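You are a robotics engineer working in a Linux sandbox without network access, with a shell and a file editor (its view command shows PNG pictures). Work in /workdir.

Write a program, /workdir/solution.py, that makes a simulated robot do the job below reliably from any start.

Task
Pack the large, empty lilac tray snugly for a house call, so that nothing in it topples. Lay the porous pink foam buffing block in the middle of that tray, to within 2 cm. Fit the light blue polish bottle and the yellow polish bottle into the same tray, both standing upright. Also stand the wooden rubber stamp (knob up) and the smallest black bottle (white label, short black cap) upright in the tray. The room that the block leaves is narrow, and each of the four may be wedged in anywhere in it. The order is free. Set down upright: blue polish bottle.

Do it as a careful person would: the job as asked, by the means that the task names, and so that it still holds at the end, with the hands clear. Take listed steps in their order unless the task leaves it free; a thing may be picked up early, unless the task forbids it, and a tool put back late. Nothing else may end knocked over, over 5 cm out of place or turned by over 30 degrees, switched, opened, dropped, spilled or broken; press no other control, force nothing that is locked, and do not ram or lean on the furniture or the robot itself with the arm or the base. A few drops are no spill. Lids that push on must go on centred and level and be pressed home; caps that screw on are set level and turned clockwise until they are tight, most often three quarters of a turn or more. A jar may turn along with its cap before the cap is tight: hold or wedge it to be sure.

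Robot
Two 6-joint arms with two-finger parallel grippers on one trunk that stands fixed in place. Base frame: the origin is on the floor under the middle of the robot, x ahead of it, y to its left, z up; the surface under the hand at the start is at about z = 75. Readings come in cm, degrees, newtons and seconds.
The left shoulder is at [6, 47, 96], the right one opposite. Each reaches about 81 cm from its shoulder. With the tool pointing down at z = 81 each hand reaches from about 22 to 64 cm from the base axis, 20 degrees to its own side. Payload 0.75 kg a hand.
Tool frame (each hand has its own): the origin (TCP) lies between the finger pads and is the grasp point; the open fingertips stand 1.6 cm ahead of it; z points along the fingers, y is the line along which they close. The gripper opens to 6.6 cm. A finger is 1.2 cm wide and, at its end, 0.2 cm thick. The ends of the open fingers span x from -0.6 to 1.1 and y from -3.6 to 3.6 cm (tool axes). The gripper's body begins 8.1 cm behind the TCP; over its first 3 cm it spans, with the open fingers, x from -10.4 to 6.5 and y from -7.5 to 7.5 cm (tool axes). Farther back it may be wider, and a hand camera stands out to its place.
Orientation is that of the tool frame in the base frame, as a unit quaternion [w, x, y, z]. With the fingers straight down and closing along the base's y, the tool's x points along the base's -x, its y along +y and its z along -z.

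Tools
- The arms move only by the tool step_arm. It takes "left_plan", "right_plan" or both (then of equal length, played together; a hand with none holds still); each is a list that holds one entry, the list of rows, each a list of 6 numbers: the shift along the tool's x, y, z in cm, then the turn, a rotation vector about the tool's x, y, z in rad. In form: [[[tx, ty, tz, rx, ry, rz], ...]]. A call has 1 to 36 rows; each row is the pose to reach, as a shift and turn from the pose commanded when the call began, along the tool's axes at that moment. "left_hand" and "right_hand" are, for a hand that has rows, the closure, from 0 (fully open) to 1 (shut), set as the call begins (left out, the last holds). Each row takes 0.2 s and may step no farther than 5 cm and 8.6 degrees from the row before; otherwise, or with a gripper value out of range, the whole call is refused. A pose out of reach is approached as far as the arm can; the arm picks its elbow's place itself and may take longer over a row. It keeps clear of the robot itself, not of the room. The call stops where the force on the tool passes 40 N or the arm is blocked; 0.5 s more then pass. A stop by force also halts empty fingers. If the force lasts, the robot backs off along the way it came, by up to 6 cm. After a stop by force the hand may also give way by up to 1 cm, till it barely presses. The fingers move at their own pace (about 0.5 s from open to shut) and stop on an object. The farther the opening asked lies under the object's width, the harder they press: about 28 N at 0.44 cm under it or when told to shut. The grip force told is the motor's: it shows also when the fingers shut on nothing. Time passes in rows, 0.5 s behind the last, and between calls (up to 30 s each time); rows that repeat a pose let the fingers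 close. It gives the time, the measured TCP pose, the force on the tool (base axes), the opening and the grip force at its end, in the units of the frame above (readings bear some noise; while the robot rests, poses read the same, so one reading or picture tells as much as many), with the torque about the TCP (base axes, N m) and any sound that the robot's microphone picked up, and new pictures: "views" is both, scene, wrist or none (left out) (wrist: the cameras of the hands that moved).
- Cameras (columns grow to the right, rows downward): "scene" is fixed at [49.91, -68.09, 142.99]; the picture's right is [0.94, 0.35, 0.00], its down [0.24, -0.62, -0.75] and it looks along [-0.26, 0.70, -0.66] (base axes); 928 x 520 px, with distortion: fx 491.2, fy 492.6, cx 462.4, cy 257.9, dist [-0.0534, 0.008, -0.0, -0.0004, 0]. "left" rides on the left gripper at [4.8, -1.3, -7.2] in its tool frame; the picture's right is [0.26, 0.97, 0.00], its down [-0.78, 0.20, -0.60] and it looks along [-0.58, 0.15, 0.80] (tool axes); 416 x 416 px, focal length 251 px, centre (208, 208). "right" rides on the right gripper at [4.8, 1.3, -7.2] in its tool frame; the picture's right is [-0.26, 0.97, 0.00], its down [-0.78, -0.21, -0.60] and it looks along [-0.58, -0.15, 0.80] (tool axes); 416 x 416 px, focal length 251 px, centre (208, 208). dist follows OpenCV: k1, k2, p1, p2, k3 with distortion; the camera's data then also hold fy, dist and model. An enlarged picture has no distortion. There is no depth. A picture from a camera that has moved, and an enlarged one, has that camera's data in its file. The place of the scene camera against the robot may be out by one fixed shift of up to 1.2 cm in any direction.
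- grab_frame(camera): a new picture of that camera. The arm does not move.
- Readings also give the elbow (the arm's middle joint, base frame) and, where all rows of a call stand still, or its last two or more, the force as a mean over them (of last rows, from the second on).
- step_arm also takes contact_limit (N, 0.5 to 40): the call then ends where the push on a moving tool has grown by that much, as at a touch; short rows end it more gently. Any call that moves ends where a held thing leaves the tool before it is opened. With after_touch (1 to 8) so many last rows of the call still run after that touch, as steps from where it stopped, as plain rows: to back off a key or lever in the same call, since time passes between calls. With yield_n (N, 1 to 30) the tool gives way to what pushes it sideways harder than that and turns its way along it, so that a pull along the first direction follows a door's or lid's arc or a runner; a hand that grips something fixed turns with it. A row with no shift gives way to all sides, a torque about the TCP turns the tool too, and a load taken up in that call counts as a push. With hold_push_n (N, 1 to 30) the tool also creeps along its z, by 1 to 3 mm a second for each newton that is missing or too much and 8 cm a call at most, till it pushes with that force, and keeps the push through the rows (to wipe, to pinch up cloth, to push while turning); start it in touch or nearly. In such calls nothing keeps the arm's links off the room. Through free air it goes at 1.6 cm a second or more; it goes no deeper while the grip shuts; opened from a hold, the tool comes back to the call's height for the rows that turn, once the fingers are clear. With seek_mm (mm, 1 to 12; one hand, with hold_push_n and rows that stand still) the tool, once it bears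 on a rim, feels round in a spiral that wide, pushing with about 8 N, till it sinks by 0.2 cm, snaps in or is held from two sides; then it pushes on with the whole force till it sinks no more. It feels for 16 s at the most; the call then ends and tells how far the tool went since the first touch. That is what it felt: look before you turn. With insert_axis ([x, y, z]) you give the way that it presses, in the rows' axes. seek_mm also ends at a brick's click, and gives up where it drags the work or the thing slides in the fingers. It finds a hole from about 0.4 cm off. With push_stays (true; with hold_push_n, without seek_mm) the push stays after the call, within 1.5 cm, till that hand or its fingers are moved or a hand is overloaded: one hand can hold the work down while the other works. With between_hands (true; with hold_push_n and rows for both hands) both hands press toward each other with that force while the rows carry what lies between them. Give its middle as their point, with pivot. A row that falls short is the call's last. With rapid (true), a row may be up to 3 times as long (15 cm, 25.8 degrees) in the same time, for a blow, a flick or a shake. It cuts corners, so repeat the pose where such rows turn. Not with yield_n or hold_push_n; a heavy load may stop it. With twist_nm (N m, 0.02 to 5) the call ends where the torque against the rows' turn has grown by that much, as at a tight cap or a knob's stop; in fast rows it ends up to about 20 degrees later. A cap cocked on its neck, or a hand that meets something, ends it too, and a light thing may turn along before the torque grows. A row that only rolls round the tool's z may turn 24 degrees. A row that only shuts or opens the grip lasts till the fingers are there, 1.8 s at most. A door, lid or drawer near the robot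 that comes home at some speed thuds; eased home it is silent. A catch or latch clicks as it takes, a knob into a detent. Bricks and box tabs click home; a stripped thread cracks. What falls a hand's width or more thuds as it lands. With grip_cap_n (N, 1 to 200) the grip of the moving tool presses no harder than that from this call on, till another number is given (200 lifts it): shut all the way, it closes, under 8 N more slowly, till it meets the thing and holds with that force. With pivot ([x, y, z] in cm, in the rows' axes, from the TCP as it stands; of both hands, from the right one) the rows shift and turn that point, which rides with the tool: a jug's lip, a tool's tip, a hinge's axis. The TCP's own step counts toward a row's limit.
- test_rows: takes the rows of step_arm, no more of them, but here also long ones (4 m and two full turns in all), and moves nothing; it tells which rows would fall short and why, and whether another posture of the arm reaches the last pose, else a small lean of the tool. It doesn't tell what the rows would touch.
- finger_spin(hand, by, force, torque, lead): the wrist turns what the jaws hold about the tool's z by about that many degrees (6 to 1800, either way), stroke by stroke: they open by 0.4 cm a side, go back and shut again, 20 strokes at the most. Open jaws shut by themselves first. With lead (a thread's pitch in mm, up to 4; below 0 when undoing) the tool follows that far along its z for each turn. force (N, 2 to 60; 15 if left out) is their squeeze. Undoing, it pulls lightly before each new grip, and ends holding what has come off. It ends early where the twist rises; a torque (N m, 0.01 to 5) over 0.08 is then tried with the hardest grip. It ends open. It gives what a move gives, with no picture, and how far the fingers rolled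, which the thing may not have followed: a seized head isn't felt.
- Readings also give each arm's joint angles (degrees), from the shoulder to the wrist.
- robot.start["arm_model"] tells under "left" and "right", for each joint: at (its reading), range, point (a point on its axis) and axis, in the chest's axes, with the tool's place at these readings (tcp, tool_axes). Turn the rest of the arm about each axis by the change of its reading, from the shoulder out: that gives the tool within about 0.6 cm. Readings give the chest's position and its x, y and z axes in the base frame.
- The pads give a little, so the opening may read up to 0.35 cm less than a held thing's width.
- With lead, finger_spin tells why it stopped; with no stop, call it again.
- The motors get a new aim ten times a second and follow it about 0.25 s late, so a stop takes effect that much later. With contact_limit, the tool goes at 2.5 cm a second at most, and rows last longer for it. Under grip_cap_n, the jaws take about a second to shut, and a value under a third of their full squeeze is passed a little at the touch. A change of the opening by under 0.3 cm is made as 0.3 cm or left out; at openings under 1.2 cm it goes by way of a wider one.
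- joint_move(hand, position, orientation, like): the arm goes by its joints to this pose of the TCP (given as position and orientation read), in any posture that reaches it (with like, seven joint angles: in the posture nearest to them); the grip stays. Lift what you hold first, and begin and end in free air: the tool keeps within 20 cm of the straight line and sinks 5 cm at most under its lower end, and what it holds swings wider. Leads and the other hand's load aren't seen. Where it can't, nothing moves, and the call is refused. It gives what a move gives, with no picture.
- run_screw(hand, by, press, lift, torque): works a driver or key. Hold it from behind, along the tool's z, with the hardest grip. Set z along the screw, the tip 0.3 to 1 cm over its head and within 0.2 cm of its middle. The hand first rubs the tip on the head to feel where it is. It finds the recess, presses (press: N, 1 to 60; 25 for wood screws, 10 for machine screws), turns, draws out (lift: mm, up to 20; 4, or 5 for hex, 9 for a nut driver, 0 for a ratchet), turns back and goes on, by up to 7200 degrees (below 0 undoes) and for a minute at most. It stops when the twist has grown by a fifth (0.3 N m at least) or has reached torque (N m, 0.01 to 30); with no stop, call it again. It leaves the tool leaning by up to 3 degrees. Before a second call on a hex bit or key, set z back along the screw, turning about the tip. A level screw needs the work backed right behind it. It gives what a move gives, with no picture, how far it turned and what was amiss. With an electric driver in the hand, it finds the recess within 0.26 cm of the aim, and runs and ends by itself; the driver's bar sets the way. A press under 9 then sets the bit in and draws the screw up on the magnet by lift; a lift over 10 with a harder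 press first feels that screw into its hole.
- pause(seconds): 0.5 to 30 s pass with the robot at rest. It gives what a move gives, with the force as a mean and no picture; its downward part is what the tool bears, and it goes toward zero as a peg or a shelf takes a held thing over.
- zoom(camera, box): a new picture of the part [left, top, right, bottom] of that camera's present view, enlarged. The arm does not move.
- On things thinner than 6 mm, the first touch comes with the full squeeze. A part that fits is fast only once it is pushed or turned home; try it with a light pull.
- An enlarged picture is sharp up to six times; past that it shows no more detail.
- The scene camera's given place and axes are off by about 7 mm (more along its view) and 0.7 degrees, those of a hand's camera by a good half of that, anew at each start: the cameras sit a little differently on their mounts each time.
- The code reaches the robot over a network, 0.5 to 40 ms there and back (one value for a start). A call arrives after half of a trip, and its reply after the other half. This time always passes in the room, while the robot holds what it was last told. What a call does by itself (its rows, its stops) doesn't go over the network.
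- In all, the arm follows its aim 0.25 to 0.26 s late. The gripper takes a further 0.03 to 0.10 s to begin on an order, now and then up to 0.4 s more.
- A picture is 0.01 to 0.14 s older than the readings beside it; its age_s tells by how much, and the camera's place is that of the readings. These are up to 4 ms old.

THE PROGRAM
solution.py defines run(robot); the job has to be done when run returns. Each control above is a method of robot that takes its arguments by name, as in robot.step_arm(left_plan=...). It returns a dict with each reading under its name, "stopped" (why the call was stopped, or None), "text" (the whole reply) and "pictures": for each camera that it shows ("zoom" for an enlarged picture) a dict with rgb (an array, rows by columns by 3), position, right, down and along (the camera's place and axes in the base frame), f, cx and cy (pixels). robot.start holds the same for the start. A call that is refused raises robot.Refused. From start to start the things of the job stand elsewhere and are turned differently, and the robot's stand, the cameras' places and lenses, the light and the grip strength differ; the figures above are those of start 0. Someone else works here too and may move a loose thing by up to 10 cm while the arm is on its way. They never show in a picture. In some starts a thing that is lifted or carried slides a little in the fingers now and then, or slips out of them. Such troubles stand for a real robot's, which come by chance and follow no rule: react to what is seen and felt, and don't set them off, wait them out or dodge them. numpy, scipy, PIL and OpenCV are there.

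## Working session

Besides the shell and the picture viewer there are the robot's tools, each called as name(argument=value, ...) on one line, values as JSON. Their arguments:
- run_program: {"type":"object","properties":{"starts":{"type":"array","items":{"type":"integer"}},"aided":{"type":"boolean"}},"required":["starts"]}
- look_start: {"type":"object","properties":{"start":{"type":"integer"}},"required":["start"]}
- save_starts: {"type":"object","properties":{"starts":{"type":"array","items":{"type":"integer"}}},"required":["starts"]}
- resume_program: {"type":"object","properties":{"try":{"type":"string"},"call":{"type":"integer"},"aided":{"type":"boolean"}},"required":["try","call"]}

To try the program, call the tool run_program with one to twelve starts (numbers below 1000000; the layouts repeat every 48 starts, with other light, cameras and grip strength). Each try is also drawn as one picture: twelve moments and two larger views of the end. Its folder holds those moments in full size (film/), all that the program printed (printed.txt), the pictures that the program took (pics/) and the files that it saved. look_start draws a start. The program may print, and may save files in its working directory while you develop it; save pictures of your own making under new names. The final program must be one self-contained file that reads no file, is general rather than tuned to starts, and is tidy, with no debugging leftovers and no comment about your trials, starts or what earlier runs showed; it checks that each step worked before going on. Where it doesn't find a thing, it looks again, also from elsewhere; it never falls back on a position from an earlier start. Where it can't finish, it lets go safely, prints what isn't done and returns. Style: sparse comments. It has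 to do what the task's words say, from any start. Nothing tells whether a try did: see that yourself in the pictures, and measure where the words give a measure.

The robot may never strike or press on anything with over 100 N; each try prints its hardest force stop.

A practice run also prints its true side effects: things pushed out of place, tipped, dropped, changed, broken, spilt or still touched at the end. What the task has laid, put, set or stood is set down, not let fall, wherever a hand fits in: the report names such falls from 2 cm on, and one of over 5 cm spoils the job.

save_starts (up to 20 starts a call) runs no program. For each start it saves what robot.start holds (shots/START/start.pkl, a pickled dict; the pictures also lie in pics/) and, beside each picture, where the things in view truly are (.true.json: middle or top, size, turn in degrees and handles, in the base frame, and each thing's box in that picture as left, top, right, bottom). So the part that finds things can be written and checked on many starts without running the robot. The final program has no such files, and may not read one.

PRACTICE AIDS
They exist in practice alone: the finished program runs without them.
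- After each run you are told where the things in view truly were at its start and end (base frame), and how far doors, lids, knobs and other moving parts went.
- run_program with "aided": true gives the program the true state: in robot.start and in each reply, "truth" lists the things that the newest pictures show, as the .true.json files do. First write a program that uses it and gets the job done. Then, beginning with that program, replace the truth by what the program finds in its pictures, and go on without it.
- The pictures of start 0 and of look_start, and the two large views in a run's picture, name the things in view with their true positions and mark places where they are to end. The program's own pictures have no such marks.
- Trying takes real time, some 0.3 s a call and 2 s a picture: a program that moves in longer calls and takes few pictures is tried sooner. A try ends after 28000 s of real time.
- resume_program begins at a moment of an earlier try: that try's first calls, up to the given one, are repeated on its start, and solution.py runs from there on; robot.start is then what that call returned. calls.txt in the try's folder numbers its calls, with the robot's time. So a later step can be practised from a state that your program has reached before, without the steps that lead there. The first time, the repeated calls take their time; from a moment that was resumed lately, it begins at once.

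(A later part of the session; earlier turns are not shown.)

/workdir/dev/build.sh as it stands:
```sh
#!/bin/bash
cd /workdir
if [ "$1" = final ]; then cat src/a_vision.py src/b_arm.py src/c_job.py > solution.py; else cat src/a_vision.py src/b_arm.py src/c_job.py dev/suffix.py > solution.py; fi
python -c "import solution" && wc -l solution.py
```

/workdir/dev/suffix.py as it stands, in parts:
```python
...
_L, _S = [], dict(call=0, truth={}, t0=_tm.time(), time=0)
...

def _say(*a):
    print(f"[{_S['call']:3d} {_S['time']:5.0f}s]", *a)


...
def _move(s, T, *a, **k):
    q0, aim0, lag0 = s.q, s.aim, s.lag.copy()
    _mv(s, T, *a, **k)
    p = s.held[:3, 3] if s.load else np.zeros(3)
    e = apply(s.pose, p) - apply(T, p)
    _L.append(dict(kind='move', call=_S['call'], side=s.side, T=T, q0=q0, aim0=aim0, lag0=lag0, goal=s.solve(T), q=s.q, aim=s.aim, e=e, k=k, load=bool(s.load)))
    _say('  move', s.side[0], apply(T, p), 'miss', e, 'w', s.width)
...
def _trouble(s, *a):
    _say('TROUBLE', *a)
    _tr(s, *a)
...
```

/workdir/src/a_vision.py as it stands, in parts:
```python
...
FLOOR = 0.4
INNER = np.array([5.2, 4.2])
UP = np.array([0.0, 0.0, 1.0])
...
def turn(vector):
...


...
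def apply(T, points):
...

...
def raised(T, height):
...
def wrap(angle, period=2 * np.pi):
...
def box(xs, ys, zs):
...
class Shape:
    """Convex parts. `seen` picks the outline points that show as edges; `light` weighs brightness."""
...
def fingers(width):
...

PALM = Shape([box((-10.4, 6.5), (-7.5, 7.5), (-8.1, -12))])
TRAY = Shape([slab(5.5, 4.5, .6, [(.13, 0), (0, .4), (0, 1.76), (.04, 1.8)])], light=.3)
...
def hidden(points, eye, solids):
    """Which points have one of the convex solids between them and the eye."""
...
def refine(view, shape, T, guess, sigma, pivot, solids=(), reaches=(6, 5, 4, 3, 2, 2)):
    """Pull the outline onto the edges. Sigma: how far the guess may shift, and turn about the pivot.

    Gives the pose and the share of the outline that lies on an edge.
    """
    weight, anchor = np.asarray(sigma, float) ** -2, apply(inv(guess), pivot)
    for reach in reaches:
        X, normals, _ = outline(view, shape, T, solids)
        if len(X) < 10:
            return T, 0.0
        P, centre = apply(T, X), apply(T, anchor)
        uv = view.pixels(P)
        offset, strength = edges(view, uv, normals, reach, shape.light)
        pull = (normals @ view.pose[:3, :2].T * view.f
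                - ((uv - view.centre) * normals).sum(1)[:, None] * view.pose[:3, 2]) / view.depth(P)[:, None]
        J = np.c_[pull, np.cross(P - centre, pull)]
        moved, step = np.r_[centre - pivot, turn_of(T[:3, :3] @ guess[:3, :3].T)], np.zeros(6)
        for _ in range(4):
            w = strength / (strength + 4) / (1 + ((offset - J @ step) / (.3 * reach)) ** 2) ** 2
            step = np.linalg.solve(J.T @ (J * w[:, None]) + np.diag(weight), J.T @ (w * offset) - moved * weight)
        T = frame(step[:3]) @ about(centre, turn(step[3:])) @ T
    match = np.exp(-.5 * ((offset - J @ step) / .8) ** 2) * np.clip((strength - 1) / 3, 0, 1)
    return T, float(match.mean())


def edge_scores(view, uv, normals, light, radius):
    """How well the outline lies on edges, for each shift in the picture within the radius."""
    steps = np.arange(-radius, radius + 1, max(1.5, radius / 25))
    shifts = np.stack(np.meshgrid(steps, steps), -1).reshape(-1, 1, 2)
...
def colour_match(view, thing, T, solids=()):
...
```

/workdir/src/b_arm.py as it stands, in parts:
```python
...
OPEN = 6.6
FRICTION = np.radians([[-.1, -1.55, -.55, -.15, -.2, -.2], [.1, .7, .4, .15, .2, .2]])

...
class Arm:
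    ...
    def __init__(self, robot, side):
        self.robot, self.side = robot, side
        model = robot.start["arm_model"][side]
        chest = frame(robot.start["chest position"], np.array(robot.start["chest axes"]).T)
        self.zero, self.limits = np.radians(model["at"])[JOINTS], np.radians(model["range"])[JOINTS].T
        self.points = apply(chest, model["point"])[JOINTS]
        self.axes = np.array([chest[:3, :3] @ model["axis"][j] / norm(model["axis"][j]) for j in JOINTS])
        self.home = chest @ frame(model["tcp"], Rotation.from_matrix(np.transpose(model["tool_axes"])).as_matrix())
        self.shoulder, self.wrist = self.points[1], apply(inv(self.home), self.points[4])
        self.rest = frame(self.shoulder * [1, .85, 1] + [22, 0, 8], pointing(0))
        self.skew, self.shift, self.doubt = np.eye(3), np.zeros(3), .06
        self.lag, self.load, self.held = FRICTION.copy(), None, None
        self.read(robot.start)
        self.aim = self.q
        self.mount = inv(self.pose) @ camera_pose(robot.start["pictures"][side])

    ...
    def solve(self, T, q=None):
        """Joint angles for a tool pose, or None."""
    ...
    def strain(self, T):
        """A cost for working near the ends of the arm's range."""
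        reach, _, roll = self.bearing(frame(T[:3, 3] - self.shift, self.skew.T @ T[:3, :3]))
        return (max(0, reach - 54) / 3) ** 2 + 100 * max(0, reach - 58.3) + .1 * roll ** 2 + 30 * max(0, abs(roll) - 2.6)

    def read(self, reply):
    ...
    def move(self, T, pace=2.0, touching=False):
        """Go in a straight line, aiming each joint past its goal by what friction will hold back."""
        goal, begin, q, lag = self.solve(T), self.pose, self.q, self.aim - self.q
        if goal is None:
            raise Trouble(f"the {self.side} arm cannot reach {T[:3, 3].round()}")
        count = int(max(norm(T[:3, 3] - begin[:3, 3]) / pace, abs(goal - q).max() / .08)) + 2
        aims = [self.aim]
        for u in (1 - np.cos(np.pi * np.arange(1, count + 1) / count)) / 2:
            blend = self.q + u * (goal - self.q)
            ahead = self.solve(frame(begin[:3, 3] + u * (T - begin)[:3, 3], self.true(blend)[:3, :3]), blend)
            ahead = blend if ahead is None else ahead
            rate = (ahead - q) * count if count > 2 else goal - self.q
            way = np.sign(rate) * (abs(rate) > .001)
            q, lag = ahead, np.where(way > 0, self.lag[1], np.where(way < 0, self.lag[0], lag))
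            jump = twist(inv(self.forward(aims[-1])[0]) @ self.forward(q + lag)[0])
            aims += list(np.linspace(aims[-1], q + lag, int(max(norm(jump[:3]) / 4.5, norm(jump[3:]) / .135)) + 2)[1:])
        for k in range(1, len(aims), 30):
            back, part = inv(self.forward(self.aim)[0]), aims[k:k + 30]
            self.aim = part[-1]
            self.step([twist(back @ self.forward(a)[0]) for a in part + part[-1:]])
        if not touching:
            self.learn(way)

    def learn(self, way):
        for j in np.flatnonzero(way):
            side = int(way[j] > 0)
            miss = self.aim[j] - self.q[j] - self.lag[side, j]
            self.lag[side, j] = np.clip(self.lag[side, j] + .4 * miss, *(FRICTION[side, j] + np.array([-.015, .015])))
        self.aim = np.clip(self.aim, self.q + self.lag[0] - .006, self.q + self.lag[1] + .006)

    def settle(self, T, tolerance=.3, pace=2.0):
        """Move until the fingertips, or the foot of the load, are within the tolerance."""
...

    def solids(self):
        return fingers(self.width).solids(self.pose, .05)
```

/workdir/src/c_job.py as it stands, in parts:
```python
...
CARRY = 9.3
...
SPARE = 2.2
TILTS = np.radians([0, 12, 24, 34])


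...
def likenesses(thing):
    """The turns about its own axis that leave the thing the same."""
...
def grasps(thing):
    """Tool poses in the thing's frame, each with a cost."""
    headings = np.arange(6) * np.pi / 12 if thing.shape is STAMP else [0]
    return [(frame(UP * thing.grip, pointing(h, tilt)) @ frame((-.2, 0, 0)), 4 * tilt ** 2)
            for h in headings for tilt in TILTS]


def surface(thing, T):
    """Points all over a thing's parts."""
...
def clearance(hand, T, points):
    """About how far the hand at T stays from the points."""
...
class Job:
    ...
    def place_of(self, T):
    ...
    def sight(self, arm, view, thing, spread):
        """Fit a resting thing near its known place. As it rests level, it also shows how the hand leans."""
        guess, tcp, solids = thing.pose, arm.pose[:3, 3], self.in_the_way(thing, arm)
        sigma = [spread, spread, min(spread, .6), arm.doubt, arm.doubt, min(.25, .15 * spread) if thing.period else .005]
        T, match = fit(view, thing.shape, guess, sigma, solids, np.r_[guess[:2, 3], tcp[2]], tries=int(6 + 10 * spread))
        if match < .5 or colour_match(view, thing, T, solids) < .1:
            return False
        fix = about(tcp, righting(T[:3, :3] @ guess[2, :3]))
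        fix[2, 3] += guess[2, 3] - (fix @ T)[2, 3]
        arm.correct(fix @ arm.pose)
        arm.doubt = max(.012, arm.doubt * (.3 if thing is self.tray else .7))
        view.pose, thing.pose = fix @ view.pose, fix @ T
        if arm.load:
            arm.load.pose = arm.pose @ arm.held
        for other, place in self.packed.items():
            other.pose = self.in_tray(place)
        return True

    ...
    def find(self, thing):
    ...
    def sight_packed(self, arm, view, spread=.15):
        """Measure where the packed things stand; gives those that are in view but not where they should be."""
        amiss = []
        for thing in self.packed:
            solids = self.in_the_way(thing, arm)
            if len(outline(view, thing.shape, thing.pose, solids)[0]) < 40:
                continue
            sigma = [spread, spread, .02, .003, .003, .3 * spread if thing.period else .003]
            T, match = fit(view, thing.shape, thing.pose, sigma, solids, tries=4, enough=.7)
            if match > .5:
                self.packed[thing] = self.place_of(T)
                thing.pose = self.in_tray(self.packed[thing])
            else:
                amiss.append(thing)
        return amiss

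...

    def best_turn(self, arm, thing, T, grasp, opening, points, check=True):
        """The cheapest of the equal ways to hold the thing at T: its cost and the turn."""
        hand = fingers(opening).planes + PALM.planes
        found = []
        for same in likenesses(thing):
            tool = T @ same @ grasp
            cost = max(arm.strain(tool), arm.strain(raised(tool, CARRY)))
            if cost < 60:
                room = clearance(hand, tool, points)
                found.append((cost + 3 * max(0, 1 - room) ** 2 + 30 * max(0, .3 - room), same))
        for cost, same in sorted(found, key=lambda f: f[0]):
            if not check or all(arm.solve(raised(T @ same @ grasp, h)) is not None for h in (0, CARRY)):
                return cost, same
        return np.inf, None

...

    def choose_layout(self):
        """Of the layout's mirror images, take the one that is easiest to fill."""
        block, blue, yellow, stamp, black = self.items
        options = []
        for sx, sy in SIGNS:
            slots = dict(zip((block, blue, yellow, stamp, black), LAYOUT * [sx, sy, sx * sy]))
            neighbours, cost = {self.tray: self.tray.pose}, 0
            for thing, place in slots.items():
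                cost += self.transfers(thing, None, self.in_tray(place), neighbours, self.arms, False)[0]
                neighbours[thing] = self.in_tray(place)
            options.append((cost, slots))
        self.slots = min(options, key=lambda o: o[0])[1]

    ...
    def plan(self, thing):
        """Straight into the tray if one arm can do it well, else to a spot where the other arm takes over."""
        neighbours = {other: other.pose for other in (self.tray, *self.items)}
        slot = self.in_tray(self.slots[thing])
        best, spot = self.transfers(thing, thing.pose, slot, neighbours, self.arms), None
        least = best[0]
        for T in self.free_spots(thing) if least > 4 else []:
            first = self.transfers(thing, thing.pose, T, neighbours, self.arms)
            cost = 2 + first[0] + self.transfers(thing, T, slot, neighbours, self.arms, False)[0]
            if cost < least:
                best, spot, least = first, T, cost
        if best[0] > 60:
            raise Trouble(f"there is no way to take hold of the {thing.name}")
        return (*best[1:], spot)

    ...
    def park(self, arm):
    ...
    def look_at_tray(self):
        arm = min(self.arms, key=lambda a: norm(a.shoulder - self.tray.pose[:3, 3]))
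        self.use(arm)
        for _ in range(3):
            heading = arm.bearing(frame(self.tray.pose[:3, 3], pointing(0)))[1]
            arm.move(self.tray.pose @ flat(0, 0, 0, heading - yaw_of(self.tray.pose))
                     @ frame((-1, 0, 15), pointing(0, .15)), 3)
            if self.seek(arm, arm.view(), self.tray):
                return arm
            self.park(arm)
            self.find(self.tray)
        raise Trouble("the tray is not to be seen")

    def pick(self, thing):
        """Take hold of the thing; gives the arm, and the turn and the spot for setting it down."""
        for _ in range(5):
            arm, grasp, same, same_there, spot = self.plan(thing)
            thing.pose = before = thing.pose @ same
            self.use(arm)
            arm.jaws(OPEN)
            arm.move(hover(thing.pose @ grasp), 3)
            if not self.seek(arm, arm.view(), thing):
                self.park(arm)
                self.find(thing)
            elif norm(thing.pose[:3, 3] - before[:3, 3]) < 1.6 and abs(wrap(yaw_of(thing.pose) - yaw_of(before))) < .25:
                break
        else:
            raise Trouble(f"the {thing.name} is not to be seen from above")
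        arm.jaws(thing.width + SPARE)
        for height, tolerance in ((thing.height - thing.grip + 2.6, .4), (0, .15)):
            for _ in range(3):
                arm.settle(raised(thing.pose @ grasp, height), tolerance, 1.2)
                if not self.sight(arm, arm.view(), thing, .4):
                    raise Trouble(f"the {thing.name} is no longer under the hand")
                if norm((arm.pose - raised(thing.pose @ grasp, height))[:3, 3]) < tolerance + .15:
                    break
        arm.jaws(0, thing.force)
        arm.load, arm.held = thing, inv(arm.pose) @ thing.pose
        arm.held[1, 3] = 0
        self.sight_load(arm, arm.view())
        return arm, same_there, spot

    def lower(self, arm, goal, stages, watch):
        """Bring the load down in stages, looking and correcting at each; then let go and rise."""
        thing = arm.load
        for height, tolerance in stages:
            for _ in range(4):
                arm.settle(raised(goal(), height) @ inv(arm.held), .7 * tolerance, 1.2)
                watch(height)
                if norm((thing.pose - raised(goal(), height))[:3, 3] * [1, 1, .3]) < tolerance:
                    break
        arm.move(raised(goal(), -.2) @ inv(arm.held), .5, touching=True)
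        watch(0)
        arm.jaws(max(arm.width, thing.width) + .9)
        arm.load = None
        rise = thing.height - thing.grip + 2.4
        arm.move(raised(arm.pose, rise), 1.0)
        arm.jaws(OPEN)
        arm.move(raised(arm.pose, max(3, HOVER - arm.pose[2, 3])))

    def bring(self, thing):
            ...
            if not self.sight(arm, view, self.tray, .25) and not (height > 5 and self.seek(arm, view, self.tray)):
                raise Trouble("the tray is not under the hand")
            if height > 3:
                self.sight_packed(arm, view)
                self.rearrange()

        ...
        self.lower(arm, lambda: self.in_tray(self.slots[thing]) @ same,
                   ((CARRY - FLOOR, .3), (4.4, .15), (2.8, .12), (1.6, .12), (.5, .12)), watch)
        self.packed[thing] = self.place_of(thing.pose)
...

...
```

```bash
cd /workdir && python - <<'E'
import pickle,numpy as np
L=pickle.load(open('runs/010_start0/log.pkl','rb'));D=np.degrees
q0=L[0]['q'];a0=L[0]['aim']
for tag in('e+','e-','s+'):
    for nm,j in(('sh',1),('el',2),('wr',4)):
        print(tag,nm,' '.join(f"{D(l['aim']-l['q'])[j]*100:.0f}" for l in L if l['tag']==tag))
    print(tag,'Fy',' '.join(f"{l['F'][1]:.0f}" for l in L if l['tag']==tag))
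for l in L[115:]:print(l['tag'],(D(l['aim']-l['q'])[[1,2,4]]*100).round().astype(int),round(l['F'][1]),end=' | ')
E
```

```text
e+ sh 17 12 11 7 5 7 4 2 -5 -9 -11 -15 -17 -17 -19 -21 -21 -23 -24 -25 -27 -25 -27 -30 -33 -33 -34 -34 -35 -33 -36 -34 -36 -42 -41
e+ el 39 55 62 73 82 80 89 98 102 113 121 133 141 129 90 97 101 110 118 79 88 91 100 113 101 103 113 119 121 121 130 129 139 106 110
e+ wr -84 -66 -74 -60 -70 -53 -63 -73 -80 -82 -93 -79 -90 -82 -65 -67 -73 -83 -84 -53 -64 -71 -81 -92 -62 -70 -80 -84 -81 -83 -82 -83 -92 -67 -74
e+ Fy -20 -5 -6 0 -1 8 6 6 -15 3 1 5 5 8 10 8 6 7 6 10 9 8 -3 -4 11 10 10 5 11 4 9 9 5 10 9
e- sh -42 -41 -45 -45 -46 -46 -46 -44 -46 -45 -47 -46 -47 -47 -46 -45 -48 -47 -49 -50 -49 -51 -47 -49 -48 -48 -48 -49 -47 -52 -50 -52 -51 -51 -53
e- el 98 81 71 59 49 38 28 22 20 11 30 22 17 11 4 29 29 20 13 10 2 -1 -10 -14 -0 10 3 -1 19 22 15 10 10 2 0
e- wr -65 -52 -42 -33 -22 -14 -14 -30 -22 -12 -31 -20 -24 -20 -8 -33 -32 -21 -8 -20 -8 -1 -11 -4 -21 -20 -18 -11 -33 -31 -20 -13 -24 -13 -13
e- Fy 8 7 6 3 1 -1 -10 -20 -17 -11 -21 -11 -18 -15 -10 -21 -19 -12 -12 -20 -8 -12 -16 -14 -20 -9 -16 -15 -21 -19 -17 -8 -19 -18 -15
s+ sh -39 -32 -21 -13 -2 5 14 22 30 36 38 44 38 44 36 43 43 38 18 26 33 32 35 29 35 27 33 34 33 41 35 26 35 38 39 36 26 33 26 13 22 21 17 25 9
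s+ el 13 20 21 29 30 37 40 40 43 49 43 43 40 42 41 38 32 32 33 36 37 41 42 42 41 44 49 50 49 46 43 49 49 50 48 48 42 46 51 50 50 52 57 58 61
s+ wr -22 -34 -43 -54 -64 -75 -81 -81 -82 -63 -60 -58 -63 -60 -62 -43 -49 -51 -60 -66 -65 -70 -61 -72 -61 -69 -73 -72 -62 -54 -60 -74 -83 -64 -62 -65 -70 -75 -72 -81 -80 -82 -66 -74 -83
s+ Fy -18 -11 -21 -19 -18 -16 -14 -16 -18 -5 -10 -4 -12 -3 -8 4 -12 -3 -17 -16 -8 -11 -8 -16 -9 -18 -10 -11 -6 -3 -11 -18 -11 -2 -5 -5 -12 -8 -12 -19 -12 -15 -12 -11 -20
hold [  5  69 -83] -18 | hold [  3  71 -80] -16 | hold [  0  79 -86] -15 | hold [  0  77 -77] -11 | hold [ -2  77 -76] -12 | hold [ -9  87 -78] -10 | E+ [-13 116 -76] 8 | hold [-13 109 -74] 8 | E- [-15  18 -24] -25 | hold [-14  20 -22] -25 | E+ [-19 108 -82] 10 | hold [-23 109 -84] 10 | E- [-22  -9 -13] -18 | hold [-21  -8 -12] -17 | E+ [-24  63 -70] 7 | hold [-24  58 -64] 6 | E- [-24 -31  -4] -21 | hold [-22 -29  -3] -18 | E+ [-25  87 -75] 12 | hold [-24  80 -73] 10 | E- [-25  10 -22] -23 | hold [-24  11 -21] -22 | E+ [-27 110 -82] 10 | hold [-28 104 -77] 10 | E- [-29  26 -44] -24 | hold [-31  31 -43] -22 | E+ [-32  43 -51] 14 | hold [-33  38 -45] 13 | E- [-32 -51  -4] -19 | hold [-31 -48  -3] -17 | E+slow [-33  72 -61] 13 | E-slow [-34  11 -21] -18 | E+slow [-35 120 -92] 12 | E-slow [-34  -3 -15] -6 | E+slow [-36  47 -44] 14 | E-slow [-39  17 -23] -23 | E+slow [-40 113 -82] 11 | E-slow [-41  13 -21] -10 | 
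```

```bash
cd /workdir && python - <<'E'
import re
def sub(path,old,new,n=1):
    s=open(path).read();assert s.count(old)>=1,(path,old);open(path,'w').write(s.replace(old,new) if n==0 else s.replace(old,new,n))
A,B,C='src/a_vision.py','src/b_arm.py','src/c_job.py'
sub(A,"PALM = Shape([box((-10.4, 6.5), (-7.5, 7.5), (-8.1, -12))])","PALM = Shape([box((-10.4, 6.5), (-7.5, 7.5), (-8.1, -12)), box((3, 7.6), (-3.6, 3.6), (-5.8, -10.5))])")
sub(B,"FRICTION = np.radians([[-.1, -1.55, -.55, -.15, -.2, -.2], [.1, .7, .4, .15, .2, .2]])","FRICTION = np.radians([.12, 1.13, .47, .15, .22, .2])")
sub(B,"""        self.lag, self.load, self.held = FRICTION.copy(), None, None""","""        self.friction, self.load, self.held = FRICTION.copy(), None, None""")
sub(B,"""np.where(way > 0, self.lag[1], np.where(way < 0, self.lag[0], lag))""","""np.where(way, way * self.friction, lag)""")
sub(B,"""        if not touching:
            self.learn(way)

    def learn(self, way):
        for j in np.flatnonzero(way):
            side = int(way[j] > 0)
            miss = self.aim[j] - self.q[j] - self.lag[side, j]
            self.lag[side, j] = np.clip(self.lag[side, j] + .4 * miss, *(FRICTION[side, j] + np.array([-.015, .015])))
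        self.aim = np.clip(self.aim, self.q + self.lag[0] - .006, self.q + self.lag[1] + .006)
""","""        if not touching:
            miss, short = (goal - self.q) * abs(way), abs(travel).max() < .25
            turned_back = short * (way * before < -.5 * self.friction) * (abs(travel) > .012)
            self.friction = np.clip(self.friction + .15 * way * miss * turned_back, .6 * FRICTION, 1.6 * FRICTION)
            self.aim = self.aim - miss * (.6 if short else 1)
""")
sub(B,"""        count = int(max(norm(T[:3, 3] - begin[:3, 3]) / pace, abs(goal - q).max() / .08)) + 2
""","""        travel, before = goal - q, lag
        count = int(max(norm(T[:3, 3] - begin[:3, 3]) / pace, abs(travel).max() / .08)) + 2
""")
sub(B,"blend = self.q + u * (goal - self.q)","blend = self.q + u * travel")
sub(B,"if count > 2 else goal - self.q","if count > 2 else travel")
sub(B,"(max(0, reach - 54) / 3) ** 2","(max(0, reach - 51) / 3.5) ** 2")
sub(B,"""    def solids(self):""","""    def sees(self, T, points, solids):
        \"\"\"Which points the camera would see with the tool at T.\"\"\"
        camera = T @ self.mount
        local = apply(inv(camera), points)
        return (abs(local[:, :2]).max(1) < .8 * local[:, 2]) & ~hidden(points, camera[:3, 3], solids)

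    def solids(self):""")
sub(C,"if match < .5 or colour_match(view, thing, T, solids) < .1:","if match < .5 or spread >= 1 and colour_match(view, thing, T, solids) < .1:")
sub(C,"np.r_[guess[:2, 3], tcp[2]], tries=int(6 + 10 * spread))","np.r_[guess[:2, 3], tcp[2]],\n                       tries=int(6 + 10 * spread), enough=.95 if thing is self.tray else .85)")
sub(C,"""                self.packed[thing] = self.place_of(T)
                thing.pose""","""                change = self.place_of(T) - self.packed[thing]
                self.packed[thing] = self.packed[thing] + [*change[:2], wrap(change[2])] * np.array(.6)
                thing.pose""")
s=open(C).read()
a=s.index("    def best_turn");b=s.index("    def choose_layout")
s=s[:a]+'''    def best_turn(self, arm, thing, T, grasp, opening, obstacles, check):
        """The cheapest of the equal ways to hold the thing at T: its cost and the turn."""
        points, solids = obstacles
        hand, found = fingers(opening), []
        middle, rims = apply(T, UP * np.linspace(.2, .8, 5)[:, None] * thing.height), apply(self.tray.pose, RIMS)
        for same in likenesses(thing):
            tool = T @ same @ grasp
            cost = max(arm.strain(tool), arm.strain(raised(tool, CARRY)))
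            if cost > 60:
                continue
            room = clearance(hand.planes + PALM.planes, tool, points)
            cost += 3 * max(0, 1 - room) ** 2 + 30 * max(0, .3 - room) + 3 * (1 - arm.sees(tool, middle, solids).mean())
            if (abs(self.place_of(T)[:2]) < INNER).all():
                seen = arm.sees(tool, rims, solids + hand.solids(tool)).reshape(2, -1).sum(1)
                cost += 2 * np.exp(-seen / 2.5).sum()
            found.append((cost, same))
        for cost, same in sorted(found, key=lambda f: f[0]):
            if not check or all(arm.solve(raised(T @ same @ grasp, h)) is not None for h in (0, CARRY)):
                return cost, same
        return np.inf, None

    def transfers(self, thing, here, there, neighbours, arms, check=True):
        """The cheapest way to take a thing from one pose to another: cost, arm, grasp and both turns."""
        others = [(other, T) for other, T in neighbours.items() if other is not thing]
        obstacles = (np.concatenate([surface(other, T) for other, T in others]),
                     [s for other, T in others if other.height > 3 for s in other.shape.solids(T, .3)])
        best = (np.inf, None, None, None, None)
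        for grasp, cost in grasps(thing):
            for arm in arms:
                total, turns = cost, []
                for T, spare in ((there, .9), (here, SPARE)):
                    extra, same = (0, None) if T is None or total > best[0] else self.best_turn(
                        arm, thing, T, grasp, thing.width + spare, obstacles, check)
                    total, turns = total + extra, [same, *turns]
                if total < best[0]:
                    best = (total, arm, grasp, *turns)
        return best

'''+s[b:]
s=s.replace("for h in headings for tilt in TILTS]","for tilt in TILTS for h in headings]")
s=s.replace("TILTS = np.radians([0, 12, 24, 34])\n","TILTS = np.radians([0, 12, 22, 32])\nRIMS = np.r_[box(np.linspace(-5, 5, 11), (-4.5, 4.5), (1.8,)), box((-5.5, 5.5), np.linspace(-4, 4, 11), (1.8,))]\n")
s=s.replace("if least > 4 else","if least > 3 else")
s=s.replace("""                arm.settle(raised(goal(), height) @ inv(arm.held), .7 * tolerance, 1.2)""","""                arm.settle(raised(goal(), height) @ inv(arm.held), .9 * tolerance, 1.2)""")
s=s.replace("((CARRY - FLOOR, .3), (4.4, .15), (2.8, .12), (1.6, .12), (.5, .12))","((CARRY - FLOOR, .4), (4.5, .22), (3, .17), (1.8, .17), (.5, .22))")
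s=s.replace("(thing.height - thing.grip + 2.6, .4), (0, .15))","(thing.height - thing.grip + 2.6, .5), (0, .22))")
s=s.replace("""            for _ in range(3):
                if thing not in self.packed:
                    self.bring(thing)
""","""            for _ in range(4):
                if thing not in self.packed:
                    try:
                        self.bring(thing)
                    except Trouble:
                        if any(arm.load for arm in self.arms):
                            raise
                        for arm in self.arms:
                            self.park(arm)
                        self.find(thing)
""")
open(C,'w').write(s)
sub('dev/suffix.py',"s.lag.copy()","s.friction.copy()")
sub('dev/suffix.py',"""    _say('TROUBLE', *a)""","""    _say('TROUBLE', *a, {n: (t['centre'], t['tilt']) for n, t in _S['truth'].items() if n in a[0]})""")
sub('dev/suffix.py',"""def _say(*a):
    print(f"[{_S['call']:3d} {_S['time']:5.0f}s]", *a)""","""_OUT = open('trace.txt', 'w') if __name__ != 'solution' or True else None
def _say(*a):
    print(f"[{_S['call']:3d} {_S['time']:5.0f}s]", *a, file=_OUT, flush=True)
    if a[0] in ('TROUBLE', 'END'):
        print(f"[{_S['call']:3d}]", *a)""")
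sub('dev/suffix.py',"open('trace.txt', 'w') if __name__ != 'solution' or True else None","open('trace.txt', 'w')")
E
sed -i 's/python -c "import solution"/(cd \/tmp \&\& python -c "import sys;sys.path.insert(0,\\"\/workdir\\");import solution")/' dev/build.sh; dev/build.sh; (python dev/plantest.py $(seq 0 2 30) > /tmp/p0 & python dev/plantest.py $(seq 1 2 31) > /tmp/p1; wait); sort -n /tmp/p0 /tmp/p1 | sed 's/\[ /[/g'
```

```text
1115 solution.py
 0 [29.3 10.2] 0s |buf r t32 r51 c0.4 |blu l t0 r45 c2.9 |yel r t32 r49 c1.4 |sta r[26 -2] t0 r50 c5.6 |sta l t12 r49 c0.9 |bla l t0 r47 c1.8 3s
 1 [43.3 11.1] 1s |buf l t12 r52 c0.4 |blu l t12 r47 c2.4 |yel r[30  4] t22 r49 c5.9 |yel l t12 r50 c1.4 |sta r[30  4] t22 r49 c5.6 |sta l t0 r50 c1.0 |bla l t12 r47 c1.5 5s
 2 [38.5  9.9] 0s |buf l t22 r53 c0.4 |blu l t0 r48 c2.6 |yel r[26  2] t12 r49 c3.9 |yel l t12 r49 c1.2 |sta r[26  2] t12 r49 c7.5 |sta l t0 r50 c1.0 |bla l t0 r49 c1.6 4s
 3 [33.8 11.6] 0s |buf r[30 -2] t0 r51 c2.6 |buf l t22 r52 c0.4 |blu l t0 r49 c3.1 |yel r[30  0] t12 r49 c6.8 |yel l t12 r49 c1.2 |sta r[30  0] t12 r49 c6.2 |sta l t12 r49 c0.9 |bla l t0 r41 c1.8 4s
 4 [34.8  6. ] 1s |buf r t32 r53 c0.5 |blu l t0 r48 c3.0 |yel r[26 -2] t12 r48 c4.7 |yel l t12 r49 c0.9 |sta r t22 r52 c0.9 |bla l t12 r49 c1.4 4s
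 5 [30.8  3.9] 1s |buf r t12 r55 c0.4 |blu l t0 r49 c2.6 |yel r t32 r51 c0.7 |sta r[26 -4] t0 r48 c5.4 |sta l t12 r51 c1.0 |bla l t0 r49 c1.6 4s
 6 [35.5  0.7] 1s |buf r t22 r50 c0.4 |blu l t12 r49 c2.6 |yel r[26 -6] t0 r49 c5.6 |yel l t22 r50 c1.0 |sta r t12 r50 c1.0 |bla l t22 r51 c1.0 4s
 7 [32.   2.7] 1s |buf r t22 r49 c0.4 |blu l t0 r50 c2.6 |yel r t12 r49 c1.6 |sta r t22 r52 c0.4 |bla l t12 r48 c1.4 3s
 8 [26.1 -8.2] 0s |buf r t0 r44 c0.4 |blu l t22 r50 c2.7 |yel r t0 r48 c0.9 |sta r t0 r42 c1.0 |bla l[34  0] t12 r51 c1.8 |bla r t12 r51 c1.6 4s
 9 [31.2  7.3] 0s |buf r t32 r53 c0.4 |blu l t0 r46 c2.5 |yel r t22 r49 c1.0 |sta r[26 -4] t0 r48 c5.2 |sta l t12 r51 c1.0 |bla l t0 r45 c1.8 3s
10 [36.7  9.6] 0s |buf r[26 -2] t32 r56 c-0.1 |buf l t12 r52 c0.4 |blu l t0 r47 c2.6 |yel r[32  0] t12 r50 c4.9 |yel l t12 r50 c1.2 |sta r[32  0] t12 r50 c4.7 |sta l t12 r50 c0.9 |bla l t0 r48 c1.6 5s
11 [27.4 -0.4] 1s |buf r t12 r50 c0.4 |blu l t12 r48 c3.2 |yel r t0 r48 c1.0 |sta r t12 r49 c0.8 |bla l t0 r49 c1.8 2s
12 [32.9 -7. ] 1s |buf r t0 r49 c0.4 |blu l t32 r52 c1.8 |yel r t0 r48 c0.9 |sta r t0 r45 c1.0 |bla l t22 r49 c1.9 2s
13 [44.   6.1] 1s |buf r[28  0] t12 r50 c5.8 |buf l t22 r50 c0.4 |blu l t12 r51 c3.0 |yel r t32 r52 c1.1 |sta r[28 -2] t0 r50 c5.7 |sta l t12 r50 c1.0 |bla l t12 r52 c1.5 4s
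14 [34.1 11.7] 0s |buf r[32 -2] t12 r50 c2.9 |buf l t22 r52 c0.4 |blu l t0 r49 c2.6 |yel r t32 r51 c1.0 |sta r[30  0] t12 r49 c5.8 |sta l t12 r49 c0.9 |bla l t0 r45 c1.8 3s
15 [33.6  2. ] 1s |buf r t22 r49 c0.4 |blu l t12 r47 c2.8 |yel r t12 r49 c1.5 |sta r t22 r53 c0.5 |bla l t12 r50 c1.4 3s
16 [30.6 -5.6] 1s |buf r t22 r41 c0.4 |blu l t22 r49 c2.7 |yel r t12 r49 c1.2 |sta r t0 r46 c1.0 |bla l[26  2] t0 r50 c3.1 |bla r t12 r49 c1.2 4s
17 [38.8 -4.2] 1s |buf r t12 r52 c0.4 |blu l t32 r50 c1.8 |yel r t12 r51 c1.2 |sta r t0 r50 c1.1 |bla l[28  2] t0 r51 c4.2 |bla r t12 r50 c1.4 4s
18 [45.5  3.9] 1s |buf r[32 -2] t12 r50 c3.0 |buf l t32 r51 c0.5 |blu l t22 r50 c2.3 |yel r t32 r50 c1.2 |sta r[30  0] t12 r49 c6.6 |sta l t12 r51 c0.9 |bla l t22 r51 c1.0 3s
19 [32.7 13.8] 0s |buf r[30 -2] t0 r51 c3.3 |buf l t22 r52 c0.4 |blu l t0 r46 c2.6 |yel r[30  0] t12 r49 c3.7 |yel l t12 r49 c1.4 |sta r[30  0] t12 r49 c8.7 |sta l t12 r50 c0.9 |bla l t0 r43 c1.6 4s
20 [26.1  5.6] 1s |buf r t12 r52 c0.4 |blu l t0 r45 c2.9 |yel r t12 r50 c1.3 |sta r[34  0] t12 r51 c2.5 |sta l t12 r51 c0.9 |bla l t0 r48 c1.8 4s
21 [36.3  5. ] 1s |buf r t22 r53 c0.4 |blu l t0 r50 c2.9 |yel r t22 r50 c1.5 |sta r[26 -2] t0 r50 c5.1 |sta l t12 r49 c0.9 |bla l t12 r50 c1.4 3s
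22 [36.8 -2.8] 1s |buf r t12 r50 c0.4 |blu l t32 r50 c1.8 |yel r t22 r50 c0.8 |sta r t0 r50 c1.0 |bla l t22 r49 c2.2 2s
23 [40.5  7.7] 1s |buf l t32 r54 c0.5 |blu l t0 r51 c2.9 |yel r t32 r51 c1.4 |sta r[26 -2] t0 r50 c5.7 |sta l t12 r49 c0.9 |bla l t12 r50 c1.4 4s
24 [27.8 -3.6] 1s |buf r t0 r50 c0.4 |blu l t12 r51 c3.1 |yel r t0 r51 c1.0 |sta r t0 r45 c1.1 |bla l t22 r52 c1.1 3s
25 [36.  -11.8] 0s |buf r t0 r47 c0.4 |blu l[26 -2] t12 r49 c3.5 |blu r t0 r50 c2.9 |yel r t0 r47 c0.9 |sta r t0 r43 c0.9 |bla l t32 r51 c1.8 3s
26 [43.3 -0.4] 1s |buf r t32 r54 c0.5 |blu l t32 r52 c1.8 |yel r t22 r53 c0.3 |sta r t22 r50 c0.8 |bla l t22 r49 c1.9 4s
27 [27.4 -0.3] 1s |buf r t12 r49 c0.4 |blu l t12 r48 c3.2 |yel r t0 r48 c1.0 |sta r t12 r49 c0.8 |bla l t0 r49 c1.8 2s
28 [30.2  3.3] 1s |buf r t22 r49 c0.4 |blu l t0 r49 c2.6 |yel r t12 r49 c1.3 |sta r t22 r52 c0.4 |bla l t0 r50 c1.8 2s
29 [27.2 -6.2] 0s |buf r t0 r47 c0.4 |blu l t32 r49 c1.8 |yel r t0 r48 c0.9 |sta r t0 r42 c1.0 |bla l t12 r50 c2.1 2s
30 [30.7 -3.8] 1s |buf r t0 r51 c0.4 |blu l t22 r51 c2.3 |yel r t0 r50 c1.0 |sta r t0 r46 c1.1 |bla l t12 r49 c2.1 2s
31 [39.8  1.4] 1s |buf r t32 r56 c0.5 |blu l t12 r51 c2.4 |yel r[28 -4] t0 r49 c5.3 |yel l t22 r50 c0.3 |sta r t32 r51 c0.5 |bla l t22 r50 c1.3 4s
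```

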